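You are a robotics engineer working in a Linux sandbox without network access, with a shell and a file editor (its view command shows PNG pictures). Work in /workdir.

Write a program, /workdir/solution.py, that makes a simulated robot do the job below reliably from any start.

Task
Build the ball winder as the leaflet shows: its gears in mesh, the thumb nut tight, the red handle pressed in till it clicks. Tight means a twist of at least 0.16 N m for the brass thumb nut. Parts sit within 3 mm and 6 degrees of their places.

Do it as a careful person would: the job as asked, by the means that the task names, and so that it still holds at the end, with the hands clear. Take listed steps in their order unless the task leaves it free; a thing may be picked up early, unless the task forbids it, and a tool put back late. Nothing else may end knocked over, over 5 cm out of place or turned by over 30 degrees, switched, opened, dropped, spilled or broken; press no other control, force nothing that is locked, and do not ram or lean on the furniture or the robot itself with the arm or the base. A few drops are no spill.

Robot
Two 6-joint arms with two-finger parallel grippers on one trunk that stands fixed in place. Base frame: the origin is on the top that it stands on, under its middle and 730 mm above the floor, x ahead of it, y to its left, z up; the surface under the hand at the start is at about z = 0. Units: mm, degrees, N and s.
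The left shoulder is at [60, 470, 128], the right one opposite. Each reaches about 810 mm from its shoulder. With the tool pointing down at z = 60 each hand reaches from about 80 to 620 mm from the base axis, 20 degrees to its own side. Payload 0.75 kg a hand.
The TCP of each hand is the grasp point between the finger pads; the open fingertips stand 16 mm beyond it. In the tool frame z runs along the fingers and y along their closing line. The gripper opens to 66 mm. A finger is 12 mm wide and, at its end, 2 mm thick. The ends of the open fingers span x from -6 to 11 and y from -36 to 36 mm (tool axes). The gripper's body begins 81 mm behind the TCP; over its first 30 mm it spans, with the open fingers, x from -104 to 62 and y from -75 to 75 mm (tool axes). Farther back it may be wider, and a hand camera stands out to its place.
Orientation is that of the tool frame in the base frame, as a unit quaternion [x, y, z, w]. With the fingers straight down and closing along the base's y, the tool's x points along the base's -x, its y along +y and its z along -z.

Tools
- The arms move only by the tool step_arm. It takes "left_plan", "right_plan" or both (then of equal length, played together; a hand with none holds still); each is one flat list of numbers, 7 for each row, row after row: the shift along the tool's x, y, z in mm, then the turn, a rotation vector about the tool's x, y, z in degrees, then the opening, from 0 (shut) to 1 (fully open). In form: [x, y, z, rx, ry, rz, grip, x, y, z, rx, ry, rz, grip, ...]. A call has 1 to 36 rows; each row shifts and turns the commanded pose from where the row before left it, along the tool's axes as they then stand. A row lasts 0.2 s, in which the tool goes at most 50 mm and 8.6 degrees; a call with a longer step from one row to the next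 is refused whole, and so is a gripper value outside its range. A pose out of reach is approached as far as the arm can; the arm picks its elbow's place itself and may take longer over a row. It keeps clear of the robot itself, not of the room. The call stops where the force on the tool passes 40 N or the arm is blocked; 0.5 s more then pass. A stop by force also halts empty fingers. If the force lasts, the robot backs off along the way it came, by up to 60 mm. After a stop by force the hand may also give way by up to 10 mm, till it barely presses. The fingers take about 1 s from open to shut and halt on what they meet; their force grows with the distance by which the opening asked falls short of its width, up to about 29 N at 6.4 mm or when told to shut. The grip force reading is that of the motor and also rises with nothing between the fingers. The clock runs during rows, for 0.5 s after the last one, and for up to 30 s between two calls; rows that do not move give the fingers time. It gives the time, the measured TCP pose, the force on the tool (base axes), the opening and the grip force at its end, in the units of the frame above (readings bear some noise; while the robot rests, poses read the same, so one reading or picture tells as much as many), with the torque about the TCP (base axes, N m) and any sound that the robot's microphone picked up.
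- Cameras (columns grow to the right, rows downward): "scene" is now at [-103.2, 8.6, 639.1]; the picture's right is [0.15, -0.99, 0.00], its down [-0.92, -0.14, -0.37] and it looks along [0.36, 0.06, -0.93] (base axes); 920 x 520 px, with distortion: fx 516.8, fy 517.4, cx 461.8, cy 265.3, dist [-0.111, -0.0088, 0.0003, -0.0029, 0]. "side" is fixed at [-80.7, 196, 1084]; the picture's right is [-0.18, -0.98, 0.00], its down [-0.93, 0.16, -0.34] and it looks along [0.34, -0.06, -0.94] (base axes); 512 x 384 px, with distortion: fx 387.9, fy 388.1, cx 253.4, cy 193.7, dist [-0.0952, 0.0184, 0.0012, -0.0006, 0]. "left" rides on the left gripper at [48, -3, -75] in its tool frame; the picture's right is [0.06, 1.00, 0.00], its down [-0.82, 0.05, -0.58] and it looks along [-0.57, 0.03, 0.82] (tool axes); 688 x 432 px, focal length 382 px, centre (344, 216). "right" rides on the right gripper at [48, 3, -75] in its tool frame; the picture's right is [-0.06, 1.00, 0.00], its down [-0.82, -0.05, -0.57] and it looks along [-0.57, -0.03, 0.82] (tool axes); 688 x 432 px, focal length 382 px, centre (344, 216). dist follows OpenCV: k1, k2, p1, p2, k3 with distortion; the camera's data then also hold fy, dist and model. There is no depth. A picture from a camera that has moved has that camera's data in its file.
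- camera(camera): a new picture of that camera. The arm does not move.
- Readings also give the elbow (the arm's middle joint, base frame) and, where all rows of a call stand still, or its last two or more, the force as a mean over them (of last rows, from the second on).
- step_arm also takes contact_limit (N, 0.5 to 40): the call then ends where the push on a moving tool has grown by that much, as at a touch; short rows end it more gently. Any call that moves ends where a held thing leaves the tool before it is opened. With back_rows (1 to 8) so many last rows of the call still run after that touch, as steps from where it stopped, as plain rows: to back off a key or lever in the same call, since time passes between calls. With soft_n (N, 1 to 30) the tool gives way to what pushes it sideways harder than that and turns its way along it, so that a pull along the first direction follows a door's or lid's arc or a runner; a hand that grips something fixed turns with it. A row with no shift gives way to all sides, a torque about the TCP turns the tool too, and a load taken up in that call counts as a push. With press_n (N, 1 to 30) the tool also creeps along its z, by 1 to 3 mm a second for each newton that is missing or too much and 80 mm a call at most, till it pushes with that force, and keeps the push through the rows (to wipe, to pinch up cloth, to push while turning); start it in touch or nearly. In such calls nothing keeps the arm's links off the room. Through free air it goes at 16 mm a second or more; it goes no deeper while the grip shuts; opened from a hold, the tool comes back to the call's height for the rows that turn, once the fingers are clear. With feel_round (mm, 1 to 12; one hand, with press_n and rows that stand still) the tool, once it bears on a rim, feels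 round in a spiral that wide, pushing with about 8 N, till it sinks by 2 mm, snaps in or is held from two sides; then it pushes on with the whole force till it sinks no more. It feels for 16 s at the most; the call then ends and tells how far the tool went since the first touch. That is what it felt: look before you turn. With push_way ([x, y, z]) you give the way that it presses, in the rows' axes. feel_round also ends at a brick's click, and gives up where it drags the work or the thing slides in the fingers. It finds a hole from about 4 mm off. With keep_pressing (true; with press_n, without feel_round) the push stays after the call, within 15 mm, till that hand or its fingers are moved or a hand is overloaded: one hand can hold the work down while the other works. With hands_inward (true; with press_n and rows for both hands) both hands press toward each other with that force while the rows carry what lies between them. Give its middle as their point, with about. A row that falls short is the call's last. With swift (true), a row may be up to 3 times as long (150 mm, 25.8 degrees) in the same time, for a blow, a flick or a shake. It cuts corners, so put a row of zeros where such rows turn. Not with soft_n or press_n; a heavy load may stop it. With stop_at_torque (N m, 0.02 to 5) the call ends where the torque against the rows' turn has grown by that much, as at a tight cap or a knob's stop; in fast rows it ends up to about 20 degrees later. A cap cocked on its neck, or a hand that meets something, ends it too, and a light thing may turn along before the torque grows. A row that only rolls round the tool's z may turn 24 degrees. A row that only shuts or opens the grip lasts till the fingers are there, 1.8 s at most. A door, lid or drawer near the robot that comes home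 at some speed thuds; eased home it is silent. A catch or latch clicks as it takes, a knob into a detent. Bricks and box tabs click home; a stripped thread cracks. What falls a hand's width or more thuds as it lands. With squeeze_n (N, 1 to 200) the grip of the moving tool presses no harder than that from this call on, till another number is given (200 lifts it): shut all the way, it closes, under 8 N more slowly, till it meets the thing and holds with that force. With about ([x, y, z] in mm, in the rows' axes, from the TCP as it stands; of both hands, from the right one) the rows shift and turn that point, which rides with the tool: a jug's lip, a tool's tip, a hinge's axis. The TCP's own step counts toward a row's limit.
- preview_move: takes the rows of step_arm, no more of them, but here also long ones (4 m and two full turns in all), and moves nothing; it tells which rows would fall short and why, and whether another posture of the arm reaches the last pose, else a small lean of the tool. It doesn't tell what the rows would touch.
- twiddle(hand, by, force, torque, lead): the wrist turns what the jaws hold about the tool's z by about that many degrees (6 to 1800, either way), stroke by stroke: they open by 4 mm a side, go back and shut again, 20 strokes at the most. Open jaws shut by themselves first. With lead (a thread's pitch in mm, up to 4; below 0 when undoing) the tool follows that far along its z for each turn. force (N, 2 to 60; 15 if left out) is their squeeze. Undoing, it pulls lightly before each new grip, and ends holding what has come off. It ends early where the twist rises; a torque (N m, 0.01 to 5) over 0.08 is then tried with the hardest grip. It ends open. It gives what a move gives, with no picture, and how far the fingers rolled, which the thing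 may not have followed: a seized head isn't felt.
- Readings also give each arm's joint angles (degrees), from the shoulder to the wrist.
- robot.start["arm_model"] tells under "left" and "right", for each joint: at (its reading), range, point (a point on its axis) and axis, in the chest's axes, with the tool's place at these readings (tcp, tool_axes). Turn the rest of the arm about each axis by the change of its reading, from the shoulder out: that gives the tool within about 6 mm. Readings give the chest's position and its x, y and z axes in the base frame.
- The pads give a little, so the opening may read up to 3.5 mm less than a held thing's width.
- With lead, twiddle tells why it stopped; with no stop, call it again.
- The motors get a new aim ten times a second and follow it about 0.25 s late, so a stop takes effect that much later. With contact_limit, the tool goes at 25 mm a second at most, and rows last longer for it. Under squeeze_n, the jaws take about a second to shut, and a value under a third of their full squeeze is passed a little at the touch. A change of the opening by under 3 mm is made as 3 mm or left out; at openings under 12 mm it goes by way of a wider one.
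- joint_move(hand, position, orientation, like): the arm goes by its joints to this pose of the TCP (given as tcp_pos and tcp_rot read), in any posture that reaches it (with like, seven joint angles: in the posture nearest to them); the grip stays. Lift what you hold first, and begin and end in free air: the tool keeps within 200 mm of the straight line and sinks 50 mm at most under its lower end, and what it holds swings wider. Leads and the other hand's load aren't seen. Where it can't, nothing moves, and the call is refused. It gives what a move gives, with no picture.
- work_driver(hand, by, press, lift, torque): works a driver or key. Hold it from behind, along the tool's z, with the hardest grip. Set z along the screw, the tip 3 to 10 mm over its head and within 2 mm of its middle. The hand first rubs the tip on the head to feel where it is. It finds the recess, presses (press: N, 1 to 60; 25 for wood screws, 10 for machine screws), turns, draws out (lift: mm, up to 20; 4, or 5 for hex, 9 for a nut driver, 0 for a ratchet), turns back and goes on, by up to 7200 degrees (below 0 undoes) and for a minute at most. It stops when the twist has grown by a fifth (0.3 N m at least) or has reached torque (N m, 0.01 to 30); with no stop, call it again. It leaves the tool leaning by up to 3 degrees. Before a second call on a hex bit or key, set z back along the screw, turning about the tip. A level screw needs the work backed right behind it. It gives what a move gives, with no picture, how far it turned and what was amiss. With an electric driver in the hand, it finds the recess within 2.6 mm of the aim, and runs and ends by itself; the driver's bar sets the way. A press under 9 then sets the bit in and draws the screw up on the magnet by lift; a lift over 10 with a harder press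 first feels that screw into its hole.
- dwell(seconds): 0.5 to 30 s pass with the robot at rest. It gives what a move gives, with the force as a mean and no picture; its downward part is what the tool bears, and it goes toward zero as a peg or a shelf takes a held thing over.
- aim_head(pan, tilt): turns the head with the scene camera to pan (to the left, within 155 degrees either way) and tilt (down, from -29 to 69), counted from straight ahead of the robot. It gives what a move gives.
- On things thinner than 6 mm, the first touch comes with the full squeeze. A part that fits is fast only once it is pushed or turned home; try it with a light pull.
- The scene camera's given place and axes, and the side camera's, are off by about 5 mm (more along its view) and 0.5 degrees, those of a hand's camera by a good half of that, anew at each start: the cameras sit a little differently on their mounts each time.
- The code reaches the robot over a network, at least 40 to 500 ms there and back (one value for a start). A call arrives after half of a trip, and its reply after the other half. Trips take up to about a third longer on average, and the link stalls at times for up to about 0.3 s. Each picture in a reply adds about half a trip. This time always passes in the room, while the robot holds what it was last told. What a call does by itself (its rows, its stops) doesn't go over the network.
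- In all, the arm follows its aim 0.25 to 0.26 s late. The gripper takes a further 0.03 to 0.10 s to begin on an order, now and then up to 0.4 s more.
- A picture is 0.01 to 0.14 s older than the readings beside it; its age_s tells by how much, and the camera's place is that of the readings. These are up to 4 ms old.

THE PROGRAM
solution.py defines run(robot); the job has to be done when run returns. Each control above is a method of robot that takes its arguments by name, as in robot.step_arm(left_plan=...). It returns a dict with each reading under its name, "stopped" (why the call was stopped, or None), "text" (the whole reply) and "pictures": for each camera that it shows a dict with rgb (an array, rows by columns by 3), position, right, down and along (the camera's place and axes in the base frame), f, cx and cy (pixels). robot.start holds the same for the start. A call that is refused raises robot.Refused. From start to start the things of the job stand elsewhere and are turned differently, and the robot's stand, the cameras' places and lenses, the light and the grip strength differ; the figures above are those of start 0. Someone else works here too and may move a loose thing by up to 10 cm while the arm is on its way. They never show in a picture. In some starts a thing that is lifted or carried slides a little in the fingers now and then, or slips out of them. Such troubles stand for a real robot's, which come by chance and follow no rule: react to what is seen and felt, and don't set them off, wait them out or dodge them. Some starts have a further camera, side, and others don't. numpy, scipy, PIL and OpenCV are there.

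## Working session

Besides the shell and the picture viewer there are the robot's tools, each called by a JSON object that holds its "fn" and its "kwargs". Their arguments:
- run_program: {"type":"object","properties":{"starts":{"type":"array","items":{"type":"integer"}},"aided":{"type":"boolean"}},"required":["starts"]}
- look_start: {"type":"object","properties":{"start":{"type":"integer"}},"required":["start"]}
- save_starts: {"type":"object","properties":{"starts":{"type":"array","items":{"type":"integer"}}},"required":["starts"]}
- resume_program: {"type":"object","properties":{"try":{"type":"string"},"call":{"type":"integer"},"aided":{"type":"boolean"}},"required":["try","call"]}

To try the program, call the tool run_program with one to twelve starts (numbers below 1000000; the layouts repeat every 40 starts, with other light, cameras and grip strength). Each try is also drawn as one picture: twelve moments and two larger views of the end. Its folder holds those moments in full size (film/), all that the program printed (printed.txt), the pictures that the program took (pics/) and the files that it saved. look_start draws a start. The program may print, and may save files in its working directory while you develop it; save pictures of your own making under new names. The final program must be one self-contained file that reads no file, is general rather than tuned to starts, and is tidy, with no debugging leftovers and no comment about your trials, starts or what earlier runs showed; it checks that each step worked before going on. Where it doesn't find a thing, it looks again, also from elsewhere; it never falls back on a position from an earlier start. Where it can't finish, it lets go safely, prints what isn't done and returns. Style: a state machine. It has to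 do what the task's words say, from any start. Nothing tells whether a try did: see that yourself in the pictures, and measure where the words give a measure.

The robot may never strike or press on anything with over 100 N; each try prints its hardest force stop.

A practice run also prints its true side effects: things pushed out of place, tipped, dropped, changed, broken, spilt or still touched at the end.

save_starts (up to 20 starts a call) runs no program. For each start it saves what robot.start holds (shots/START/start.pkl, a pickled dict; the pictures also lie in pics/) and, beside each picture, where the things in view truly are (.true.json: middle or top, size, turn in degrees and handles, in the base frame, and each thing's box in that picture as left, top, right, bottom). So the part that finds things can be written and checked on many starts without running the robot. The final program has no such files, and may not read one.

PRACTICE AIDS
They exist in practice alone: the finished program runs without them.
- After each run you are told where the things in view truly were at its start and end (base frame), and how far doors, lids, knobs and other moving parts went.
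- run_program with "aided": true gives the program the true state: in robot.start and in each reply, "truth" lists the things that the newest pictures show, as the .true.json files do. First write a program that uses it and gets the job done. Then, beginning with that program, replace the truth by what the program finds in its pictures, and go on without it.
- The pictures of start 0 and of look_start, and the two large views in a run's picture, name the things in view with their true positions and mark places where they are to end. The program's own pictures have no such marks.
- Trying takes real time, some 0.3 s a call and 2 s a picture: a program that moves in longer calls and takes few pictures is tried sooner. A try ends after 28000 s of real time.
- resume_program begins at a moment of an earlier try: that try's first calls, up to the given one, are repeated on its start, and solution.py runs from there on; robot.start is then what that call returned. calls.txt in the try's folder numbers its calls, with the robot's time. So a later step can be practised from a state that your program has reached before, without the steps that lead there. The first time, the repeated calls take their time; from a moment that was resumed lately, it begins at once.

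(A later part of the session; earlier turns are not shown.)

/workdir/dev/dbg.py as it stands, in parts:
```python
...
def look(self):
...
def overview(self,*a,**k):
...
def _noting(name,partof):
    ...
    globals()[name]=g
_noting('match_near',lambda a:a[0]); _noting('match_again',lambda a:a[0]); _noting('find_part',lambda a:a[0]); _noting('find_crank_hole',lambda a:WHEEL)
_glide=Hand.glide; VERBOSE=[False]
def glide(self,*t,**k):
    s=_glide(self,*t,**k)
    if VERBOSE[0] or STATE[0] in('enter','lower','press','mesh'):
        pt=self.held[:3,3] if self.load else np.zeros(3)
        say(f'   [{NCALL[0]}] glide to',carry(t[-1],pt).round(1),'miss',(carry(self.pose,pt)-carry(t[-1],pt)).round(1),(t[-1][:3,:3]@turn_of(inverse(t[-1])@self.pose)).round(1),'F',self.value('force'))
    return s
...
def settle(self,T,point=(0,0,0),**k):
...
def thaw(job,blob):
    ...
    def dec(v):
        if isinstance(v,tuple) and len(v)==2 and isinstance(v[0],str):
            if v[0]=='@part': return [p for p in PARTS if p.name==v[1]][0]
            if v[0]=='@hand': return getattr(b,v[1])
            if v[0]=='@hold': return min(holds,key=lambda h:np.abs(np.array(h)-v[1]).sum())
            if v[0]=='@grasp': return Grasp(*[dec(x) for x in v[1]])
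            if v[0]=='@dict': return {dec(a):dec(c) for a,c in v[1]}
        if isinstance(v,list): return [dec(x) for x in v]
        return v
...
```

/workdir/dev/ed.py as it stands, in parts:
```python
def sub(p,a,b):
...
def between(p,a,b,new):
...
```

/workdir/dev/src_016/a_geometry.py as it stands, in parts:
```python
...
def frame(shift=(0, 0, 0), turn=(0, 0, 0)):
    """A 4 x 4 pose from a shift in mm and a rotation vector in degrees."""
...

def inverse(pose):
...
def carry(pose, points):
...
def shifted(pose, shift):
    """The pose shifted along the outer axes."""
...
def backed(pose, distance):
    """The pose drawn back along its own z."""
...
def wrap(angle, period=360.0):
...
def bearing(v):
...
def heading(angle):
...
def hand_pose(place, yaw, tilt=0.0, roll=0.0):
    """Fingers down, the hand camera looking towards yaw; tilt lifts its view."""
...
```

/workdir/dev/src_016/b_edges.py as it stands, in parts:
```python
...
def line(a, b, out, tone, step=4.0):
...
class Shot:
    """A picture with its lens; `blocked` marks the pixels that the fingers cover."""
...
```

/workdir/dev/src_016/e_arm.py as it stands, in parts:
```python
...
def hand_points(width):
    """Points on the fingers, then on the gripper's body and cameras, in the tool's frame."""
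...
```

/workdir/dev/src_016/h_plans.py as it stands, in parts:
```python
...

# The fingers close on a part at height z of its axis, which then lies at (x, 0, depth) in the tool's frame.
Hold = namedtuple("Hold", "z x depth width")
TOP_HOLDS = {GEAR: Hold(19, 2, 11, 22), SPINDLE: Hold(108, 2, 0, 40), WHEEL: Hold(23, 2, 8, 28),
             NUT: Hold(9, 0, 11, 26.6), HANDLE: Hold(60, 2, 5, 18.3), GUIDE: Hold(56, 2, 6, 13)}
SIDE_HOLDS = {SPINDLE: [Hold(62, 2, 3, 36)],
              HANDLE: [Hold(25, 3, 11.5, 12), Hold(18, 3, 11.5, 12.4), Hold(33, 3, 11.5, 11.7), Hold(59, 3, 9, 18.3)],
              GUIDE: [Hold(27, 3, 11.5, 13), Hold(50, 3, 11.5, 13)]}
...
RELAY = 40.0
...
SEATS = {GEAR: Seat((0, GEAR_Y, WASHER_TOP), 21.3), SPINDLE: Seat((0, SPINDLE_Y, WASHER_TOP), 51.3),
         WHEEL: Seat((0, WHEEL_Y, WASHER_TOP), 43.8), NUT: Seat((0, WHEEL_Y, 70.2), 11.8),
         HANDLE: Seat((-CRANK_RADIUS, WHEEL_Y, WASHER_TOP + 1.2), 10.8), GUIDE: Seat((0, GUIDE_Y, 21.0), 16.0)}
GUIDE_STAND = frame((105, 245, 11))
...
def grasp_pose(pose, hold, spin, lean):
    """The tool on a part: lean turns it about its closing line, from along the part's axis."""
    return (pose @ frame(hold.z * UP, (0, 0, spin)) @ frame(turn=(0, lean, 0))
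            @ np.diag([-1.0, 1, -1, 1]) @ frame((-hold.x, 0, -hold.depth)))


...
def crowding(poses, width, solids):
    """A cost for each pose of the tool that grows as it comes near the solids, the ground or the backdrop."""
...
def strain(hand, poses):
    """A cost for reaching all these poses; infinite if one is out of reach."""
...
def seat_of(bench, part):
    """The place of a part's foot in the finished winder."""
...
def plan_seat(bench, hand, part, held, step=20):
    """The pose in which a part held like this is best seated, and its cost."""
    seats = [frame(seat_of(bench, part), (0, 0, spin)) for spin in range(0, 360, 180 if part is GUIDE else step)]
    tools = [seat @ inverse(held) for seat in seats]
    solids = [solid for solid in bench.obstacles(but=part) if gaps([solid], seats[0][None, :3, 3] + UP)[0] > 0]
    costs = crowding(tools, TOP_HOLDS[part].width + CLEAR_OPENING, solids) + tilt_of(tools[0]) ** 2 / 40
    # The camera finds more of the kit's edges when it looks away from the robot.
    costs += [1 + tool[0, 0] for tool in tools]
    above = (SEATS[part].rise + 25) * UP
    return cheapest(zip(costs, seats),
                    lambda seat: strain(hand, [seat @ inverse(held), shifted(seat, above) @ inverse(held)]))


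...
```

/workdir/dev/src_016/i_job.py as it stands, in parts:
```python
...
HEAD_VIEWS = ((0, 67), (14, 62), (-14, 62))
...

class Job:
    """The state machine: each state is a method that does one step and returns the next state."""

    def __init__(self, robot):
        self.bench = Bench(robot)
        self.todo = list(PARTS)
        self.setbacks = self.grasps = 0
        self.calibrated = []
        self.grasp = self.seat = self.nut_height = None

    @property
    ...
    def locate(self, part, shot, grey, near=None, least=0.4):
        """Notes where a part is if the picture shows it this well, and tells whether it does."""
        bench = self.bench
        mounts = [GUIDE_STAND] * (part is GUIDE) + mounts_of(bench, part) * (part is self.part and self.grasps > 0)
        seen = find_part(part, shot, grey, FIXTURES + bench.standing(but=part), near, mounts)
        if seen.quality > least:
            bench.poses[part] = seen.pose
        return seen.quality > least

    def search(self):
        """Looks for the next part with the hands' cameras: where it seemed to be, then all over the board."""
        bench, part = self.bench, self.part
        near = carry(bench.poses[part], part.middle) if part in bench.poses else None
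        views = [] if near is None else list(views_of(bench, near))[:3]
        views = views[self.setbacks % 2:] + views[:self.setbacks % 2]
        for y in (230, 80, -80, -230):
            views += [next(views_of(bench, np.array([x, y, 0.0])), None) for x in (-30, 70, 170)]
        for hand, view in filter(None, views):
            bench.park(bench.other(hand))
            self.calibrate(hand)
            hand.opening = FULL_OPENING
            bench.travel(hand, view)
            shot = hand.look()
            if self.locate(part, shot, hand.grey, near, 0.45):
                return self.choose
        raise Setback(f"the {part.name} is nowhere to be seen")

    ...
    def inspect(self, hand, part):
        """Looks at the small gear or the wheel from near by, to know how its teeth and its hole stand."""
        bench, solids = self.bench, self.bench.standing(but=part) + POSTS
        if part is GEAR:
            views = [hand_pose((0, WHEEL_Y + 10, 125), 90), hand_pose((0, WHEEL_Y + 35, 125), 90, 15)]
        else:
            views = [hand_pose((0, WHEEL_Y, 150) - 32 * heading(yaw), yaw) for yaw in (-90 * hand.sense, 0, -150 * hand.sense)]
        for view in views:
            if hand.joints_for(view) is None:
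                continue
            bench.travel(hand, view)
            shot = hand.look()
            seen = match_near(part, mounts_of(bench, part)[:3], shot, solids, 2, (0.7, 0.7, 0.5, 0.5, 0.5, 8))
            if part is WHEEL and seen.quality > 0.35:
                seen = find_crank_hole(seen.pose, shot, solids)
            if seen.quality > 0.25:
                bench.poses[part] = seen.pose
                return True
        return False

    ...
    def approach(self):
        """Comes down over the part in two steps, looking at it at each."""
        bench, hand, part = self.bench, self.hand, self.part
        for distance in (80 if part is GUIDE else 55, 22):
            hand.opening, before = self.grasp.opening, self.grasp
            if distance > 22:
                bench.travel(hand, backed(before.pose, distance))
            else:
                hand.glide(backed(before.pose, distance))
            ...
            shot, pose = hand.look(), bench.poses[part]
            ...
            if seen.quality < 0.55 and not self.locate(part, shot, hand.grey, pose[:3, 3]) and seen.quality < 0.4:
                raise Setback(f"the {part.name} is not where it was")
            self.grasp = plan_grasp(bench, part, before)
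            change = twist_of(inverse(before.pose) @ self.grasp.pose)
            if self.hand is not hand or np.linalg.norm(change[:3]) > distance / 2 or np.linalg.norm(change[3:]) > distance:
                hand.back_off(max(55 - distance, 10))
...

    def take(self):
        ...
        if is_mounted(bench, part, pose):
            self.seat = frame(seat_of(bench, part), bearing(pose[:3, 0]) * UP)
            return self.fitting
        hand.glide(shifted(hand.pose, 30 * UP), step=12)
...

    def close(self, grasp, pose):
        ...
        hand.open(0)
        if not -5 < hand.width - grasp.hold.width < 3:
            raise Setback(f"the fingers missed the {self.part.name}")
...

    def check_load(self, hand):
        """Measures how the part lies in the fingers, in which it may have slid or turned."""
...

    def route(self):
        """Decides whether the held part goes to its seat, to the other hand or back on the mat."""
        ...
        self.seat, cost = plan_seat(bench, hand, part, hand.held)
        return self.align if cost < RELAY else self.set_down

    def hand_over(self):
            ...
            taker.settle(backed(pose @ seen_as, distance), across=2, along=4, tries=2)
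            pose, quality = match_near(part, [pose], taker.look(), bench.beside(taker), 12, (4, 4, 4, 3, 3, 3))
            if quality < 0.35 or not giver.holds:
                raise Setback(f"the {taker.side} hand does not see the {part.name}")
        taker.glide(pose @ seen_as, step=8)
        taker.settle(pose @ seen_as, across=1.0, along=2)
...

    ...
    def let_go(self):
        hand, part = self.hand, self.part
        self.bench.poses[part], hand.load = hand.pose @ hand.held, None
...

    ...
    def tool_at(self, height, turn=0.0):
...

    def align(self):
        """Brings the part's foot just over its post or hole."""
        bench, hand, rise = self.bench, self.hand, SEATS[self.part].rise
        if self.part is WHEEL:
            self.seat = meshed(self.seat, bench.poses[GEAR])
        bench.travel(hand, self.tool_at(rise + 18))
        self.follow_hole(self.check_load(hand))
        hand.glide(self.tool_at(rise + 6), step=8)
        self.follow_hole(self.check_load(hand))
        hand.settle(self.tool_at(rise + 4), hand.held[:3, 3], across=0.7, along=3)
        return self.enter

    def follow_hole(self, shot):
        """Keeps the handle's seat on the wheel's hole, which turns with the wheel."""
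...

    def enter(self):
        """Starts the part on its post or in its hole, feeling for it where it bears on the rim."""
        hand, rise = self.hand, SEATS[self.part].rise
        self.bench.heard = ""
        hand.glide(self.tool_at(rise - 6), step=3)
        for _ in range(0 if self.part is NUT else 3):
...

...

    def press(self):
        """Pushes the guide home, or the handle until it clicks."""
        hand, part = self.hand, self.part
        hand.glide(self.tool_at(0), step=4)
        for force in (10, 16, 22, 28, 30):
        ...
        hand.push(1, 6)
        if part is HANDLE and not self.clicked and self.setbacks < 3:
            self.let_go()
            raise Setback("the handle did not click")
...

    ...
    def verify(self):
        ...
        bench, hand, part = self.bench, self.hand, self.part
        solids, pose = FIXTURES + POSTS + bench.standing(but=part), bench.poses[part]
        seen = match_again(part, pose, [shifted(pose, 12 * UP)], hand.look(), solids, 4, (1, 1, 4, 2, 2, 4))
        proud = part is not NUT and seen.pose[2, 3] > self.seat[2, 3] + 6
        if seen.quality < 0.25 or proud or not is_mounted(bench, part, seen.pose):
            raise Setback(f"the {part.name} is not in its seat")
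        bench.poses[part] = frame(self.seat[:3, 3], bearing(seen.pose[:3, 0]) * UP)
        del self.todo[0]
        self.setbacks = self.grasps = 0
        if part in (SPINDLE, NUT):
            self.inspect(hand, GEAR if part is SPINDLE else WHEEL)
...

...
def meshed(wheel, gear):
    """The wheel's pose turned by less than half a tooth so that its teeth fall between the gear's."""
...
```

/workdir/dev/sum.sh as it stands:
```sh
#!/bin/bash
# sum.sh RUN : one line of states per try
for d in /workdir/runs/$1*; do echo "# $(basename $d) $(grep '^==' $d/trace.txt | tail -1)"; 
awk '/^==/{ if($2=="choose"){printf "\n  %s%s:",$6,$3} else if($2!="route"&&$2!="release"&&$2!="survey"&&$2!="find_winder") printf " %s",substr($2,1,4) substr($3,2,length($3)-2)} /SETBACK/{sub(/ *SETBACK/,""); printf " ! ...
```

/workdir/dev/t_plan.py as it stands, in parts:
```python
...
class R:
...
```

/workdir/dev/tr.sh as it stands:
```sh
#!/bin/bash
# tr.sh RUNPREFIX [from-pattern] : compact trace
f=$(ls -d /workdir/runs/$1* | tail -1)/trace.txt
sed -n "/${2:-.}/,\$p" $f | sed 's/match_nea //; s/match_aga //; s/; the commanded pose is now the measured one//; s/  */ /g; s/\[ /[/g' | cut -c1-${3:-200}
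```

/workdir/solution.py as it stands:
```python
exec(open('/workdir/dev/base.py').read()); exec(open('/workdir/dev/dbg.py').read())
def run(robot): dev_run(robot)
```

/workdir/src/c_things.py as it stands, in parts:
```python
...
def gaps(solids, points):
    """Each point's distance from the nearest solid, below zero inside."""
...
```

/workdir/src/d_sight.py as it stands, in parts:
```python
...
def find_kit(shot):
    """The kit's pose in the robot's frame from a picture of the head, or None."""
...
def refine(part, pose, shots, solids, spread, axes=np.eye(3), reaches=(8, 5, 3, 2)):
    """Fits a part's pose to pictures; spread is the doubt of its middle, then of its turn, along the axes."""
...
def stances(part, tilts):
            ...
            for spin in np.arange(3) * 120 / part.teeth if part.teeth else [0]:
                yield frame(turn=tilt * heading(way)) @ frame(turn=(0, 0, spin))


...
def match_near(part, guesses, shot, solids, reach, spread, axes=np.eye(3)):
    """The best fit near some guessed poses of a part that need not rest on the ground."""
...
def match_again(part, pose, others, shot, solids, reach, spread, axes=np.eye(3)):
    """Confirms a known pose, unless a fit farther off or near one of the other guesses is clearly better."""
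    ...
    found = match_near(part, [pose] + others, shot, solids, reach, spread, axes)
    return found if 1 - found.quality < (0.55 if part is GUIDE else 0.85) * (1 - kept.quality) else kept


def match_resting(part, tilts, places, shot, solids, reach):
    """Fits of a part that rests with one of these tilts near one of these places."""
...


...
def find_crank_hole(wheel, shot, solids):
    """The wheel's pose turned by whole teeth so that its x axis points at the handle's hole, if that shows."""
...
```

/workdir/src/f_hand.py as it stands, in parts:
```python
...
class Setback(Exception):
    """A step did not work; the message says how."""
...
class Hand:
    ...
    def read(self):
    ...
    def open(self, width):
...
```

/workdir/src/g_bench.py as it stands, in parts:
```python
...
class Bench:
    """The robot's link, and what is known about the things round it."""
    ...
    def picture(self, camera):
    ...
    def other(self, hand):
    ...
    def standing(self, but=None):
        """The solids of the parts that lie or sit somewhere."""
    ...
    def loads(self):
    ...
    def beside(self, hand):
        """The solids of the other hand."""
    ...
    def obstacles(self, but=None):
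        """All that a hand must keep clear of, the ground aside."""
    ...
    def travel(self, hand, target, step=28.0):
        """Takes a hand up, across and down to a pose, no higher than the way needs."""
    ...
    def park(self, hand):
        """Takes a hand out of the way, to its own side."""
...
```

```bash
cd /workdir; cat > /tmp/e1.py <<'EOF'
exec(open('/workdir/dev/ed.py').read())
P='src/h_plans.py'
between(P,'# The fingers close on a part at height z','SIDE_HOLDS = {','''# The fingers close on a part at height z of its axis, which then lies at (x, 0, depth) in the tool's frame.
# The hand leans on a peg so that its camera sees the peg's foot.
Hold = namedtuple("Hold", "z x depth width lean", defaults=[0])
TOP_HOLDS = {GEAR: Hold(19, 2, 11, 22), SPINDLE: Hold(108, 2, 0, 40), WHEEL: Hold(23, 2, 8, 28),
             NUT: Hold(9, 0, 11, 26.6), HANDLE: Hold(60, 2, 5, 18.3, -12), GUIDE: Hold(56, 2, 6, 13, -12)}
''')
sub(P,'WASHER_TOP + 1.2), 10.8)','WASHER_TOP + 1.6), 10.5)')
sub(P,'frame(turn=(0, lean, 0))\n','frame(turn=(0, hold.lean + lean, 0))\n')
sub(P,'''    costs += [1 + tool[0, 0] for tool in tools]
''','''    costs += [1 + tool[0, 0] for tool in tools]
    if part is GUIDE:
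        costs[1] += 15
''')
P='src/d_sight.py'
sub(P,'yield frame(turn=tilt * heading(way)) @ frame(turn=(0, 0, spin))','yield frame(turn=way * UP) @ frame(turn=(tilt, 0, 0)) @ frame(turn=spin * UP)')
sub(P,'(0.55 if part is GUIDE else 0.85)','(0.55 if part.tone is DARK else 0.85)')
sub(P,'''def match_resting(''','''def match_loop(pose, shot, solids):
    """The guide's pose turned about its own axis until its loop fits best."""
    fits = [refine(GUIDE, pose @ frame(turn=angle * UP), [shot], solids, (0.7,) * 5 + (3,), pose[:3, :3], (4, 3, 2))
            for angle in range(-88, 89, 8)]
    return max(fits, key=lambda sighting: sighting.quality)


def match_resting(''')
P='src/i_job.py'
sub(P,'''

class Job:''','''# What is tried for a peg's lie in the fingers: a turn about the pinch, and a shift along the closing line.
PECKS = ((0, 0), (1.6, 0), (-1.6, 0), (0, 1.3), (0, -1.3), (3.2, 0), (-3.2, 0),
         (1.6, 1.3), (-1.6, -1.3), (1.6, -1.3), (-1.6, 1.3), (0, 2.6), (0, -2.6), (4.8, 0), (-4.8, 0))


class Job:''')
sub(P,'mounts = [GUIDE_STAND] * (part is GUIDE) +','mounts = [bench.board @ GUIDE_STAND] * (part is GUIDE) +')
sub(P,'''bench, solids = self.bench, self.bench.standing(but=part) + POSTS
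''','''bench, level = self.bench, 175 if hand.load else 150
''')
sub(P,'hand_pose((0, WHEEL_Y, 150) - 32','hand_pose((0, WHEEL_Y, level) - 32')
sub(P,'''            shot = hand.look()
            seen = match_near(part, mounts_of''','''            shot, solids = hand.look(), bench.standing(but=part) + bench.loads() + POSTS
            seen = match_near(part, mounts_of''')
sub(P,'''is not where it was")
''','''is not where it was")
            if part is GUIDE and distance > 22:
                bench.poses[part] = match_loop(bench.poses[part], shot, solids).pose
''')
sub(P,'''            self.seat = frame(seat_of(bench, part), bearing(pose[:3, 0]) * UP)
''','''            spin = bearing(pose[:3, 0])
            self.seat = frame(seat_of(bench, part), (spin - wrap(spin, 180) * (part is GUIDE)) * UP)
''')
sub(P,'if not -5 < hand.width - grasp.hold.width < 3:','if not 0.92 * grasp.hold.width - 4 < hand.width < grasp.hold.width + 3:')
between(P,'    def check_load(','    def route(','''    def pivoted(self, held, angle):
        """A part's pose in the fingers after it has turned about the line on which they pinch it."""
        pinch = carry(held, self.grasp.hold.z * UP)
        return frame(pinch, (0, angle, 0)) @ shifted(held, -pinch)

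    def check_load(self, hand):
        """Measures how the part lies in the fingers, in which it may have slid or turned."""
        part = hand.load
        if not hand.holds:
            raise Setback(f"the {part.name} slipped out")
        shot = hand.look()
        turned = [hand.pose @ self.pivoted(hand.held, angle) for angle in (-50, -25, -12, 12, 25, 50)]
        seen = match_again(part.body, hand.pose @ hand.held, turned, shot, FIXTURES + self.bench.standing(), 6,
                           (2, 0.7, 2, 1.5, 4, 4), hand.pose[:3, :3])
        held = inverse(hand.pose) @ seen.pose
        # The guide's plain shaft shows less well in the fingers than it did before they closed.
        telling = part is not GUIDE or self.setbacks or np.linalg.norm((held - hand.held)[:3, 3]) > 3.5
        if seen.quality > 0.3 and telling:
            hand.held = held
        elif part is not GUIDE and self.grasp.hold is TOP_HOLDS[part]:
            raise Setback(f"the {part.name} does not show in the fingers")
        return shot

''')
sub(P,'''        return self.align if cost < RELAY else self.set_down
''','''        if cost >= RELAY:
            return self.set_down
        return self.sight if part in (HANDLE, GUIDE) else self.align
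''')
between(P,'            pose, quality = match_near(part, [pose], taker.look()','        taker.glide(pose @ seen_as, step=8)','''            seen = match_again(part, pose, [], taker.look(), bench.beside(taker), 12, (4, 4, 4, 3, 3, 3))
            pose = seen.pose if seen.quality > 0.35 else pose
        if seen.quality <= 0.35 or not giver.holds:
            raise Setback(f"the {taker.side} hand does not see the {part.name}")
''')
between(P,'    def align(self):','    def enter(self):','''    def align(self):
        """Brings a gear or the nut just over its post."""
        bench, hand, rise = self.bench, self.hand, SEATS[self.part].rise
        if self.part is WHEEL:
            self.seat = meshed(self.seat, bench.poses[GEAR])
        bench.travel(hand, self.tool_at(rise + 18))
        self.check_load(hand)
        hand.glide(self.tool_at(rise + 6), step=8)
        self.check_load(hand)
        hand.settle(self.tool_at(rise + 4), hand.held[:3, 3], across=0.7, along=3)
        return self.enter

''')
sub(P,'''"""Starts the part on its post or in its hole, feeling for it where it bears on the rim."""''','''"""Starts the part on its post, feeling for that where it bears on the rim."""''')
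sub(P,'''        self.bench.heard = ""
        hand.glide(self.tool_at(rise - 6), step=3)''','''        hand.glide(self.tool_at(rise - 6), step=3)''')
sub(P,'''    def press(self):
        """Pushes the guide home, or the handle until it clicks."""
        hand, part = self.hand, self.part
''','''    def sight(self):
        """Holds a peg beside its hole, where one picture shows them both."""
        bench, hand = self.bench, self.hand
        views = [self.tool_at(SEATS[self.part].rise + 12) @ frame((0, side, 0)) for side in (16, -16)]
        bench.travel(hand, max(views, key=lambda view: gaps(bench.standing(), carry(view @ hand.held, [25 * UP]))[0]))
        shot = self.check_load(hand)
        if self.part is HANDLE:
            pose, solids = bench.poses[WHEEL], bench.standing(but=WHEEL) + bench.loads()
            guesses = [pose @ frame(turn=angle * UP) for angle in (0, -4, 4)]
            seen = match_near(WHEEL, guesses, shot, solids, 2, (1, 1, 0.5, 0.5, 0.5, 4))
            seen = find_crank_hole(seen.pose, shot, solids)
            if seen.quality == 0 or abs(wrap(bearing(seen.pose[:3, 0]) - bearing(pose[:3, 0]))) > 18:
                self.inspect(hand, WHEEL)
                raise Setback("the handle's hole is not where it was")
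            bench.poses[WHEEL] = seen.pose
            self.seat[:3, 3] = seat_of(bench, HANDLE)
        return self.peck

    def peck(self):
        """Tries a peg at its hole with light touches, and lifts it between them."""
        hand, rise, held = self.hand, SEATS[self.part].rise, self.hand.held
        for angle, side in PECKS[:7 + 4 * self.setbacks]:
            hand.held = shifted(self.pivoted(held, angle), (0, side, 0))
            hand.glide(self.tool_at(rise + 6), step=8)
            hand.settle(self.tool_at(rise + 3.5), hand.held[:3, 3], across=0.6, along=2)
            lag = 0.0
            while self.height > rise - 6 and lag < 4.5:
                wanted = self.height - 3
                hand.glide(self.tool_at(wanted), step=1.5)
                lag += self.height - wanted
            if not hand.holds:
                break
            if self.height < rise - 3.5:
                return self.press
            hand.glide(self.tool_at(self.height + lag + 3), step=4)
        hand.held = held
        raise Setback(f"the {self.part.name} does not go in")

    def press(self):
        """Pushes the guide home, or the handle until it clicks."""
        hand, part, self.bench.heard = self.hand, self.part, self.bench.heard
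''')
sub(P,'hand, part, self.bench.heard = self.hand, self.part, self.bench.heard','hand, part = self.hand, self.part')
sub(P,'''        hand, rise, held = self.hand, SEATS[self.part].rise, self.hand.held
''','''        hand, rise, held = self.hand, SEATS[self.part].rise, self.hand.held
        self.bench.heard = ""
''')
sub(P,'''        if part is HANDLE and not self.clicked and self.setbacks < 3:
''','''        if self.height > 4 and not (part is HANDLE and self.clicked):
            raise Setback(f"the {part.name} does not go home")
        if part is HANDLE and not self.clicked and self.setbacks < 5:
''')
sub(P,'''        solids, pose = FIXTURES + POSTS + bench.standing(but=part), bench.poses[part]
        seen = match_again(part, pose, [shifted(pose, 12 * UP)], hand.look(), solids, 4, (1, 1, 4, 2, 2, 4))
''','''        shot, solids, pose = hand.look(), FIXTURES + POSTS + bench.standing(but=part), bench.poses[part]
        seen = match_again(part, pose, [shifted(pose, 12 * UP)], shot, solids, 4, (1, 1, 4, 2, 2, 4))
''')
sub(P,'''is not in its seat")
''','''is not in its seat")
        if part is GUIDE and self.setbacks < 5:
            if abs(wrap(bearing(match_loop(seen.pose, shot, solids).pose[:3, 0]), 180)) > 4:
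                raise Setback("the yarn guide's loop stands askew")
''')
sub(P,'''        bench.park(bench.other(hand))
        if self.setbacks % 3''','''        bench.park(bench.other(hand))
        bench.overview(*HEAD_VIEWS[0])
        if self.setbacks % 3''')
sub('dev/dbg.py',"'press','mesh')","'press','peck')")
sub('dev/dbg.py',"_noting('find_part',","_noting('match_loop',lambda a:GUIDE); _noting('find_part',")
sub('dev/dbg.py',"np.abs(np.array(h)-v[1]).sum()","np.abs(np.array(h)[:4]-v[1][:4]).sum()")
EOF
python /tmp/e1.py && timeout 560 python dev/t_plan.py "range(0,40,2)"
```

```text
 0 0.75 0.65 0.82 0.93 0.91 0.97 g1 |r t0 c0 s2 |l t0 c0 s0 |r t0 c0 s0 |r t0 c0 s0 |l t12 c0 z33 meet44/42 s6 |l t12 c0 s23 8s
 2 0.66 0.70 0.73 0.92 0.88 0.89 g1 |l t0 c0 s0 |l t0 c0 s0 |r t0 c0 s0 |l t0 c0 s4 |r t0 c0 z25 meet56/53 s7 |l t12 c0 s22 8s
 4 0.67 0.74 0.80 0.83 0.86 0.96 g2 |r t0 c0 s2 |l t0 c0 s0 |r t0 c0 s0 |l t0 c0 s4 |l t0 c19 z25 meet39/53 s7 |l t12 c0 s23 5s
 6 0.66 0.67 0.82 0.93 0.76 0.89 g1 |l t0 c0 s0 |l t0 c0 s0 |r t0 c0 s0 |r t0 c0 s0 |l t0 c3 z59 RELAY |l t12 c0 s22 8s
 8 0.70 0.77 0.81 0.89 0.85 0.82 g0 |l t0 c0 s0 |l t0 c0 s0 |r t0 c0 s0 |r t0 c0 s0 |l t0 c0 z25 meet41/53 s6 |l t12 c0 s22 5s
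10 0.79 0.74 0.82 0.44 0.90 0.81 g0 |l t0 c0 s1 |l t0 c0 s2 |r t0 c0 s0 |l t0 c1 sinf RELAY |r t0 c10 z33 meet38/53 s9 |l t12 c0 s23 6s
12 0.70 0.76 0.84 0.92 0.91 0.92 g4 |l t0 c0 s0 |l t0 c0 s0 |r t0 c0 s0 |r t0 c0 s0 |l t12 c0 z33 meet45/42 s6 |l t12 c0 s23 5s
14 0.67 0.70 0.79 0.75 0.93 0.85 g4 |l t0 c0 s0 |l t0 c0 s0 |r t0 c0 s0 |r t0 c2 s0 |r t12 c0 z25 meet44/42 s8 |l t12 c0 s23 9s
16 0.70 0.69 0.80 0.90 0.83 0.86 g2 |l t0 c0 s0 |l t0 c0 s0 |r t0 c0 s0 |r t0 c0 s0 |l t0 c0 z25 meet40/53 s5 |l t12 c0 s22 9s
18 0.58 0.69 0.80 0.87 0.76 0.94 g0 |r t0 c0 s8 |l t0 c0 s0 |r t0 c0 s0 |r t0 c0 s0 |l t12 c5 z59 RELAY |l t12 c0 s22 9s
20 0.75 0.72 0.79 0.88 0.91 0.88 g0 |l t0 c0 s0 |l t0 c0 s0 |r t0 c0 s0 |r t0 c0 s0 |r t0 c0 z25 meet43/53 s8 |l t12 c0 s23 6s
22 0.70 0.75 0.72 0.68 0.90 1.00 g1 |l t0 c0 s1 |l t0 c0 s2 |r t0 c0 s0 |l t8 c2 s13 |l t12 c13 z33 meet46/55 s4 |l t12 c0 s22 5s
24 0.67 0.74 0.81 0.88 0.89 0.95 g1 |l t0 c0 s0 |l t0 c0 s1 |r t0 c0 s0 |r t0 c0 s0 |l t12 c10 z25 meet34/42 s4 |l t12 c0 s23 6s
26 0.73 0.70 0.80 0.92 0.82 0.87 g1 |l t0 c0 s0 |l t0 c0 s0 |r t0 c0 s0 |l t0 c0 s5 |l t12 c1 z25 meet57/53 s6 |l t12 c0 s23 9s
28 0.74 0.74 0.77 0.90 0.89 0.85 g3 |l t0 c0 s0 |l t0 c0 s0 |r t0 c0 s0 |r t0 c0 s0 |l t12 c5 z33 meet32/42 s6 |l t12 c0 s22 6s
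30 0.77 0.76 0.82 0.90 0.77 1.00 g0 |r t0 c0 s2 |l t0 c0 s0 |r t0 c0 s0 |r t0 c0 s0 |l t0 c0 z25 meet42/53 s6 |l t12 c0 s23 5s
32 0.60 0.67 0.74 0.90 0.86 0.87 g1 |l t6 c2 s5 |l t0 c0 s0 |r t9 c0 s0 |l t0 c0 s3 |l t0 c4 z59 RELAY |l t12 c0 s22 9s
34 0.76 0.69 0.80 0.82 0.86 0.85 g1 |l t0 c0 s0 |l t0 c0 s0 |r t0 c0 s0 |r t0 c0 s0 |l t19 c11 z18 meet44/42 s6 |l t12 c0 s23 8s
36 0.72 0.75 0.80 0.72 0.85 0.76 g1 |l t0 c0 s0 |l t0 c0 s0 |r t0 c0 s0 |l t0 c1 s3 |l t0 c1 narrow z25 meet38/55 s6 |l t12 c0 s22 14s
38 0.67 0.76 0.80 0.87 0.77 0.84 g1 |l t0 c0 s2 |l t0 c0 s3 |r t0 c0 s0 |r t0 c0 s0 |l t25 c0 narrow z33 meet48/59 s4 |l t12 c0 s22 5s
```

```bash
cd /workdir; cat > /tmp/t.py <<'EOF'
import sys; sys.argv=['x','[]']
exec(open('/workdir/dev/t_plan.py').read())
for i in (0,2):
    b=Bench(R(i)); S=Shot(b.picture('scene')); b.kit=find_kit(S)
    for p in PARTS[:5]: b.poses[p]=frame(seat_of(b,p),(0,0,180*(p is WHEEL)))
    b.poses[GUIDE]=GUIDE_STAND
    for lean in (-12,0):
      TOP_HOLDS[GUIDE]=TOP_HOLDS[GUIDE]._replace(lean=lean)
      for spin in (0,180):
        t=grasp_pose(GUIDE_STAND,TOP_HOLDS[GUIDE],spin,0); held=inverse(t)@GUIDE_STAND
        print(lean,'grasp spin',spin,crowding([t,backed(t,25)],33,b.obstacles(but=GUIDE)),strain(b.left,[t]))
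        for s in (0,180):
            seat=frame(seat_of(b,GUIDE),s*UP); tool=seat@inverse(held)
            solids = [solid for solid in b.obstacles(but=GUIDE) if gaps([solid], seat[None, :3, 3] + UP)[0] > 0]
            f,bd=hand_points(33)
            print('   seat',s,crowding([tool],33,solids),strain(b.left,[tool]),gaps(solids,carry(tool,f)).min(),gaps(solids,carry(tool,bd)).min(),tool[0,0])
EOF
python /tmp/t.py
```

```text
-12 grasp spin 0 [0. 0.] 0.45084090176185493
   seat 0 [17.89] 0.989348958605651 9.89812142731838 8.036517044742808 -0.9781476007338057
   seat 180 [17.89] 1.6763703258541118 9.89812142731838 8.036517044742808 0.9781476007338057
-12 grasp spin 180 [0. 0.] 5.482839966688368
   seat 0 [17.89] 1.6763703258541118 9.89812142731838 8.036517044742808 0.9781476007338057
   seat 180 [17.89] 0.989348958605651 9.89812142731838 8.036517044742808 -0.9781476007338057
0 grasp spin 0 [0. 0.] 0.2577236780973786
   seat 0 [13.78] 0.6971374020315465 10.002621645147732 9.499999999999986 -1.0
   seat 180 [13.78] 1.3371713219998713 10.002621645147732 9.499999999999986 1.0
0 grasp spin 180 [0. 0.] 3.902638235300975
   seat 0 [13.78] 1.3371713219998713 10.002621645147732 9.499999999999986 1.0
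   seat 180 [13.78] 0.697137402031546 10.002621645147732 9.499999999999986 -1.0
-12 grasp spin 0 [0. 0.] 0.41749850520102916
   seat 0 [17.89] 0.9351294079168043 9.89812142731838 8.036517044742808 -0.9781476007338057
   seat 180 [17.89] 1.7286795216028488 9.89812142731838 8.036517044742808 0.9781476007338057
-12 grasp spin 180 [0. 0.] 5.65497520989836
   seat 0 [17.89] 1.7286795216028488 9.89812142731838 8.036517044742808 0.9781476007338057
   seat 180 [17.89] 0.9351294079168043 9.89812142731838 8.036517044742808 -0.9781476007338057
0 grasp spin 0 [0. 0.] 0.24010437390778622
   seat 0 [13.78] 0.6562440402456926 10.002621645147732 9.499999999999986 -1.0
   seat 180 [13.78] 1.3969022037447252 10.002621645147732 9.499999999999986 1.0
0 grasp spin 180 [0. 0.] 4.17111679224691
   seat 0 [13.78] 1.3969022037447252 10.002621645147732 9.499999999999986 1.0
   seat 180 [13.78] 0.6562440402456917 10.002621645147732 9.499999999999986 -1.0
```

{"fn": "run_program", "kwargs": {"starts": [2,3,6,10]}}

```text
start 2: the program ran to its end; ended at 620 s after 339 calls; force stops 1, the hardest at 44 N; side effects: none; picture: runs/017_start2/film.png
truly, at the start (base frame, mm): small gear middle [292.0, 200.0, 20.0], turned -24.0 degrees; yarn spindle middle [79.0, 249.0, 67.0], turned -134.0 degrees; crank wheel middle [259.0, -220.0, 24.0], turned -2.0 degrees; yarn guide middle [250.0, 270.0, 63.0], turned -90.0 degrees; brass thumb nut middle [254.0, 58.0, 16.0], turned -114.0 degrees; crank handle middle [305.0, -58.0, 15.0], turned -3.0 degrees; ball winder leaflet middle [464.0, 241.0, 133.0], turned -85.0 degrees; red jumper middle [466.0, -107.0, 24.0], its own corners (two of the hem, then the upper outer ends) [[479.0, -11.0, 5.0], [554.0, -193.0,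 3.0], [491.0, -150.0, 8.0], [411.0, -112.0, 3.0]], the middle of its top edge [532.0, -83.0, 1.0], 20% lying open; winder project board middle [190.0, 20.0, 14.0], turned -90.0 degrees; ball winder base middle [145.0, 25.0, 49.0], turned -90.0 degrees
truly, at the end (base frame, mm): small gear middle [146.0, 30.0, 50.0], turned -25.0 degrees; yarn spindle middle [145.0, 72.0, 96.0], turned -123.0 degrees; crank wheel middle [145.0, -48.0, 54.0], turned -17.0 degrees; yarn guide middle [146.0, 147.0, 73.0], turned -89.0 degrees; brass thumb nut middle [146.0, -48.0, 77.0], turned -72.0 degrees; crank handle middle [181.0, -59.0, 76.0], turned -26.0 degrees; ball winder leaflet middle [464.0, 241.0, 133.0], turned -85.0 degrees
Setback: the crank wheel does not go down its post.
Setback: the crank wheel does not go down its post.
The ball winder is built.

start 3: the program ran to its end; ended at 694 s after 427 calls; force stops 0; side effects: none; picture: runs/017_start3/film.png
truly, at the start (base frame, mm): small gear middle [279.0, 64.0, 20.0], turned 100.0 degrees; yarn spindle middle [123.0, 243.0, 67.0], turned -112.0 degrees; crank wheel middle [217.0, -206.0, 24.0], turned 115.0 degrees; yarn guide middle [250.0, 270.0, 63.0], turned -90.0 degrees; brass thumb nut middle [282.0, -63.0, 16.0], turned 162.0 degrees; crank handle middle [185.0, 330.0, 13.0], turned 136.0 degrees; ball winder leaflet middle [490.0, 241.0, 133.0], turned -78.0 degrees; winder project board middle [190.0, 20.0, 14.0], turned -90.0 degrees; ball winder base middle [145.0, 25.0, 49.0], turned -90.0 degrees; red jumper middle [466.0, -107.0, 24.0], its own corners (two of the hem, then the upper outer ends) [[479.0, -11.0, 5.0], [554.0, -193.0, 3.0], [491.0, -150.0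, 8.0], [411.0, -112.0, 3.0]], the middle of its top edge [532.0, -83.0, 1.0], 20% lying open
truly, at the end (base frame, mm): small gear middle [145.0, 26.0, 50.0], turned 121.0 degrees; yarn spindle middle [145.0, 69.0, 96.0], turned -80.0 degrees; crank wheel middle [145.0, -51.0, 54.0], turned 105.0 degrees; yarn guide middle [145.0, 143.0, 73.0], turned -90.0 degrees; brass thumb nut middle [145.0, -51.0, 77.0], turned 143.0 degrees; crank handle middle [136.0, -15.0, 76.0], turned 125.0 degrees; ball winder leaflet middle [490.0, 241.0, 133.0], turned -78.0 degrees
Setback: the thumb nut does not run down.
Setback: the handle's hole is not where it was.
The ball winder is built.

start 6: the program ran to its end; ended at 623 s after 337 calls; force stops 0; side effects: none; picture: runs/017_start6/film.png
truly, at the start (base frame, mm): small gear middle [304.0, 33.0, 20.0], turned 23.0 degrees; yarn spindle middle [89.0, 283.0, 67.0], turned 103.0 degrees; crank wheel middle [188.0, -197.0, 24.0], turned -80.0 degrees; yarn guide middle [250.0, 270.0, 63.0], turned -90.0 degrees; brass thumb nut middle [293.0, -193.0, 16.0], turned -97.0 degrees; crank handle middle [222.0, 206.0, 17.0], turned 90.0 degrees; winder project board middle [190.0, 20.0, 14.0], turned -90.0 degrees; ball winder base middle [145.0, 25.0, 49.0], turned -90.0 degrees; red jumper middle [466.0, -107.0, 24.0], its own corners (two of the hem, then the upper outer ends) [[479.0, -11.0, 5.0], [554.0, -193.0, 3.0], [491.0, -150.0, 8.0], [411.0, -112.0, 3.0]], the middle of its top edge [532.0, -83.0, 1.0], 20% lying open; ball winder leaflet middle [462.0, 287.0, 133.0], turned -87.0 degrees
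truly, at the end (base frame, mm): small gear middle [144.0, 27.0, 50.0], turned 99.0 degrees; yarn spindle middle [145.0, 70.0, 96.0], turned 125.0 degrees; crank wheel middle [144.0, -50.0, 54.0], turned -101.0 degrees; yarn guide middle [145.0, 145.0, 73.0], turned -91.0 degrees; brass thumb nut middle [144.0, -50.0, 77.0], turned -120.0 degrees; crank handle middle [137.0, -86.0, 76.0], turned 77.0 degrees; ball winder leaflet middle [462.0, 287.0, 133.0], turned -87.0 degrees
Setback: the spindle does not go in.
Setback: the crank wheel slipped out.
Setback: the yarn guide's loop stands askew.
The ball winder is built.

start 10: the program ran to its end; ended at 862 s after 432 calls; force stops 5, the hardest at 47 N; side effects: none; picture: runs/017_start10/film.png
truly, at the start (base frame, mm): small gear middle [179.0, 194.0, 20.0], turned -91.0 degrees; yarn spindle middle [81.0, 263.0, 67.0], turned 108.0 degrees; crank wheel middle [107.0, -258.0, 24.0], turned -42.0 degrees; yarn guide middle [250.0, 220.0, 63.0], turned -90.0 degrees; brass thumb nut middle [313.0, 120.0, 11.0], turned -101.0 degrees; crank handle middle [316.0, -54.0, 8.0], turned -20.0 degrees; ball winder leaflet middle [486.0, 190.0, 133.0], turned -78.0 degrees; red jumper middle [466.0, -157.0, 24.0], its own corners (two of the hem, then the upper outer ends) [[479.0, -61.0, 5.0], [554.0, -243.0, 3.0], [491.0, -200.0, 8.0], [411.0, -163.0, 3.0]], the middle of its top edge [532.0, -133.0, 1.0], 20% lying open; winder project board middle [190.0, -30.0, 14.0], turned -90.0 degrees; ball winder base middle [145.0, -25.0, 49.0], turned -90.0 degrees
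truly, at the end (base frame, mm): small gear middle [145.0, -22.0, 50.0], turned -24.0 degrees; yarn spindle middle [146.0, 20.0, 96.0], turned 156.0 degrees; crank wheel middle [145.0, -99.0, 54.0], turned -90.0 degrees; yarn guide middle [146.0, 95.0, 73.0], turned -90.0 degrees; brass thumb nut middle [145.0, -99.0, 77.0], turned 151.0 degrees; crank handle middle [145.0, -136.0, 76.0], turned -64.0 degrees; ball winder leaflet middle [486.0, 190.0, 133.0], turned -78.0 degrees; red jumper middle [466.0, -157.0, 24.0], its own corners (two of the hem, then the upper outer ends) [[479.0, -61.0, 5.0], [554.0, -243.0, 3.0], [491.0, -200.0, 8.0], [411.0, -163.0, 3.0]], the middle of its top edge [532.0, -133.0, 1.0], 20% lying open
Setback: there is no way to grasp the thumb nut.
Setback: the fingers missed the handle.
Setback: the handle slipped out.
Setback: the fingers missed the handle.
Setback: the fingers missed the handle.
Setback: the handle's hole is not where it was.
Setback: the yarn guide's loop stands askew.
The ball winder is built.
```

```bash
cd /workdir; dev/sum.sh 017
```

```text
# 017_start10 == finish [431] t=856.6 real=1018  left

  small[7]: appr14 take18 alig24 ente28 lowe30 veri36
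  spindle[39]: appr39 take43 alig48 ente58 lowe60 veri76
  crank[79]: appr86 take91 alig97 ente107 lowe109 veri115
  thumb[118]: !! there is no way to grasp the thumb nut!! reco118 sear119
  thumb[121]: appr121 take126 set_136 sear143
  thumb[145]: appr146 take150 alig157 ente162 scre164~ tigh217 veri224
  handle[229]: appr229
  handle[234]: appr234 take238 !! the fingers missed the handle!! reco244 sear248
  handle[250]: appr251 take256 !! the handle slipped out!! reco264 sear268
  handle[270]: appr271 take277 !! the fingers missed the handle!! reco284 sear288
  handle[290]: appr291 take296 !! the fingers missed the handle!! reco302 sear306
  handle[308]: appr309 take313 hand320 sigh337 !! the handle's hole is not where it was!! reco346 sigh348 peck350 pres356 <snap / stops so far: 5, the hardest at 47 N> veri362
  yarn[365]: appr365 take369 sigh377 peck379 pres406 veri411 !! the yarn guide's loop stands askew!! reco412 sear416
  yarn[418]: appr418 take422 pres425 veri430 fini431
# 017_start2 == finish [338] t=614.2 real=751  left

  small[7]: appr14~~ take18~ alig23 ente33 lowe35 veri41
  spindle[44]: appr44 take48 alig59 ente63 lowe65 veri76
  crank[79]: appr86 take90~ alig96 ente102 lowe104 !! the crank wheel does not go down its post!! reco109 alig112 ente118 lowe120 !! the crank wheel does not go down its post!! reco125 alig128 ente134 lowe136 veri143
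  thumb[146]: appr146 take150 alig161 ente171 scre173 tigh235 veri241
  handle[251]: appr251 take256 hand262 sigh284 peck286 pres295 <snap / stops so far: 1, the hardest at 44 N> veri301
  yarn[304]: appr304 take310 sigh320 peck322 pres332 veri337 fini338
# 017_start3 == finish [426] t=688.3 real=825  left

  small[7]: appr14 take18 alig24 ente34 lowe36 veri42
  spindle[45]: appr45 take49 alig54 ente64 lowe66 veri87
  crank[90]: appr97 take101 alig106 ente111 lowe114 veri120
  thumb[123]: appr123 take127 alig133 ente138 scre140~ !! the thumb nut does not run down!! reco260 sear265
  thumb[267]: appr267 take271 scre276~~ tigh322 veri327
  handle[337]: appr337 take341 hand350 sigh368 !! the handle's hole is not where it was!! reco374 sigh376 peck378 pres389 <snap> veri395
  yarn[398]: appr398 take402 sigh408 peck410 pres420 veri425 fini426
# 017_start6 == finish [336] t=617.4 real=785  left

  small[7]: appr14 take18~ alig23 ente28 lowe30 veri36
  spindle[39]: appr39 take43 alig49 ente58 !! the spindle does not go in!! reco65 alig68 ente73 lowe75 veri82
  crank[85]: appr92 take96 !! the crank wheel slipped out!! reco101 sear105
  crank[107]: appr107 take111 alig116 ente121 lowe123 veri129
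  thumb[132]: appr132 take136~ alig142 ente150 scre152~~ tigh211 veri220
  handle[225]: appr225 take229 set_235
  handle[243]: appr243 take247 hand252 sigh268 peck270 pres281 <snap> veri287
  yarn[290]: appr290 take296 sigh302 peck304 pres310 veri315 !! the yarn guide's loop stands askew!! reco316 sear320
  yarn[322]: appr322 take326 pres330 veri335 fini336
```

```bash
cd /workdir; dev/tr.sh 017_start2 "== approach .86" 170 | sed -n 1,95p
```

```text
== approach [86] t=157.3 real=182 crank wheel right
 [88] pic 30 r d=0.7/0.2 at [114.7 -242.6 95.6] w 48.1
 crank wheel q0.82 [113.9 -244.5 9.5] tilt 0.0 yaw -2.7
 [89] settle 0x True [-0.5 -0.1 -3.4]
 [90] pic 31 r d=0.5/0.0 at [115.1 -242.5 65.5] w 48.1
 crank wheel q0.82 [113.8 -244.7 9.7] tilt 0.1 yaw -2.6
== take [90] t=164.9 real=189 crank wheel right
 [93] settle 1x True [-0.1 0.5 0.8]
 [96] pic 32 r LOOSE d=0.0/0.0 at [113.1 -244.1 63.8] w 27.3
 crank wheel q0.84 [111.5 -246.3 33.6] tilt 0.9 yaw -2.5
== route [96] t=172.8 real=197 crank wheel right
== align [96] t=172.8 real=197 crank wheel right
 [98] pic 33 r d=0.8/0.2 at [4.5 -73.5 131.7] w 27.3
 crank wheel q0.76 [3.4 -75.1 101.4] tilt 0.8 yaw -18.5
 [100] pic 34 r d=0.2/0.1 at [-0.1 -72.4 119.3] w 27.3
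 crank wheel q0.73 [-1.6 -73.8 88.7] tilt 0.2 yaw -18.2
 [102] settle 2x True [-0.1 -0.5 1.9]
== enter [102] t=183.0 real=209 crank wheel right
 [103] glide to [-0. -74.6 76.3] miss [0.2 0.8 2.4] [0.4 0. -0.1] F [1.3, 1.5, 5.5]
 [104] pic 35 r d=0.4/0.1 at [1.5 -72.1 109.2] w 27.3
 crank wheel q0.76 [0. -73.4 78.6] tilt 0.3 yaw -18.1
== lower [104] t=184.7 real=211 crank wheel right
 [105] glide to [0. -74.6 52.5] miss [-0.3 0.7 0. ] [-0. 0.1 0.3] F [0.2, 3.0, 4.0]
 [106] glide to [0. -74.6 46. ] miss [-0.4 0.3 2. ] [0.2 -0.2 -0.3] F [1.0, 5.3, 12.6]
 [107] glide to [0. -74.6 37. ] miss [-0.3 0.8 9.9] [0.5 -0.2 -0.2] F [-1.7, 0.7, 25.5]
 [108] glide to [0. -74.6 37. ] miss [-0.3 1.2 9.5] [1. 0.3 0.2] F [-2.1, -8.3, 34.0]
 [109] pic 36 r d=0.6/0.1 at [1.6 -72.8 77.2] w 27.3
 crank wheel q0.71 [-0.1 -73.9 47.9] tilt 1.9 yaw -18.1
 SETBACK the crank wheel does not go down its post
== recover [109] t=191.5 real=225 crank wheel right
 [111] pic 37 overview True [-0. 0.1 0. ]
 [112] pic 38 r d=0.1/0.0 at [2.4 -72.1 103.1] w 27.3
 crank wheel q0.74 [0.6 -74.4 73.7] tilt 0.6 yaw -18.1
== route [112] t=194.6 real=232 crank wheel right
== align [112] t=194.6 real=232 crank wheel right
 [114] pic 39 r d=0.1/0.0 at [2.5 -72.4 129.5] w 27.3
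 crank wheel q0.73 [0.7 -74.5 100.1] tilt 0.4 yaw -18.1
 [116] pic 40 r d=0.2/0.0 at [1.9 -72.4 121.4] w 27.3
 crank wheel q0.74 [-0.1 -74.1 91.8] tilt 0.7 yaw -18.0
 [118] settle 2x True [0.6 -0.2 1.2]
== enter [118] t=202.3 real=241 crank wheel right
 [119] glide to [0. -74.6 76.3] miss [-0.4 1. 1. ] [0. 0.3 0.1] F [0.3, 3.2, 5.0]
 [120] pic 41 r d=0.1/0.0 at [1.7 -71.5 106.7] w 27.3
 crank wheel q0.74 [-0.4 -73.7 77.3] tilt 0.3 yaw -18.0
== lower [120] t=203.9 real=244 crank wheel right
 [121] glide to [0. -74.6 52.5] miss [0. 0.7 1.2] [-0.1 -0. 0.3] F [-0.1, 1.8, 4.2]
 [122] glide to [0. -74.6 47.2] miss [-0.2 0.3 1.3] [0.3 0. -0.3] F [0.2, 4.7, 10.2]
 [123] glide to [0. -74.6 37. ] miss [-0.2 0.4 11.1] [0.6 -0.1 -0.1] F [0.0, -0.3, 25.1]
 [124 t=210.8] step_arm {} stops so far: 1, the hardest at 44 N / stopped in row 3 (right hand): the force on the tool passed its limit at 44 N (the readings are from aft
 [124] glide to [0. -74.6 37. ] miss [-0.1 0.7 11.4] [1. -0.1 0.1] F [-2.2, -8.9, -3.0]
 [125] pic 42 r d=0.1/0.0 at [1.8 -72.4 77.9] w 27.3
 crank wheel q0.69 [-0. -73.9 48.8] tilt 1.9 yaw -17.8
 SETBACK the crank wheel does not go down its post
== recover [125] t=210.8 real=258 crank wheel right
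 [126 t=213.7] step_arm {} stops so far: 1, the hardest at 44 N
 [127] pic 43 overview True [0. 0.2 0. ]
 [128] pic 44 r d=0.1/0.0 at [1.6 -72.5 122.7] w 27.3
 crank wheel q0.73 [-0.3 -74.5 93.3] tilt 1.0 yaw -17.9
== route [128] t=213.7 real=265 crank wheel right
== align [128] t=213.7 real=265 crank wheel right
 [129 t=216.3] step_arm {} stops so far: 1, the hardest at 44 N
 [130] pic 45 r d=0.1/0.0 at [1.2 -73. 129.3] w 27.3
 crank wheel q0.73 [-1. -75.2 99.9] tilt 0.3 yaw -17.9
 [131 t=218.3] step_arm {} stops so far: 1, the hardest at 44 N
 [132] pic 46 r d=0.1/0.0 at [2.6 -71.2 122.1] w 27.3
 crank wheel q0.75 [0.4 -73.4 92.7] tilt 0.4 yaw -18.1
 [133 t=220.3] step_arm {} stops so far: 1, the hardest at 44 N
 [134 t=221.5] step_arm {} stops so far: 1, the hardest at 44 N
 [134] settle 2x True [0.1 -0.6 1.2]
== enter [134] t=221.5 real=274 crank wheel right
 [135 t=223.2] step_arm {} stops so far: 1, the hardest at 44 N
 [135] glide to [0. -74.6 76.3] miss [1.1 0.5 0.5] [-0.4 -0.3 -0.1] F [0.0, 2.7, 3.9]
 [136] pic 47 r d=0.0/0.0 at [3.2 -71.6 106.1] w 27.3
 crank wheel q0.75 [1. -74.2 76.7] tilt 0.5 yaw -18.1
== lower [136] t=223.2 real=277 crank wheel right
 [137 t=225.8] step_arm {} stops so far: 1, the hardest at 44 N
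 [137] glide to [-0. -74.6 52.5] miss [-0.5 0.5 1.3] [0.1 0.2 0.1] F [1.0, 1.7, 4.8]
 [138 t=227.2] step_arm {} stops so far: 1, the hardest at 44 N
 [138] glide to [-0. -74.6 47.3] miss [-0.2 0.4 1.8] [0.4 -0. 0.1] F [-0.6, 3.6, 10.5]
 [139 t=228.4] step_arm {} stops so far: 1, the hardest at 44 N
 [139] glide to [0. -74.6 49.1] miss [0.1 0. -3.3] [-0.2 -0.4 -0.2] F [-3.0, -11.6, -2.0]
 [140 t=229.8] step_arm {} stops so far: 1, the hardest at 44 N
 [140] glide to [-0. -74.6 37. ] miss [-0.2 0.1 1.8] [-0.3 0.4 0.1] F [-0.2, 2.8, 9.3]
 [141] pic 48 r d=0.3/0.1 at [2.3 -71.7 68.3] w 27.3
 crank wheel q0.70 [-0.2 -74.4 39.5] tilt 0.1 yaw -17.8
== release [141] t=229.8 real=291 crank wheel right
 [142 t=232.2] step_arm {} stops so far: 1, the hardest at 44 N
 [143 t=234.0] step_arm {} stops so far: 1, the hardest at 44 N
== verify [143] t=234.0 real=297 crank wheel right
 [144] pic 49 r d=0.3/0.1 at [3.6 -69.6 109. ] w 47.2
 crank wheel q0.66 [-0.3 -74. 39.1] tilt 0.2 yaw -18.0
== survey [144] t=234.0 real=297 thumb nut right
 [145 t=238.8] step_arm {} stops so far: 1, the hardest at 44 N
 [146] pic 50 overview True [-0. 0.5 -0. ]
 find_part thumb nut q0.93 [109.3 32.5 8.9] tilt 0.0 yaw 0.0
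```

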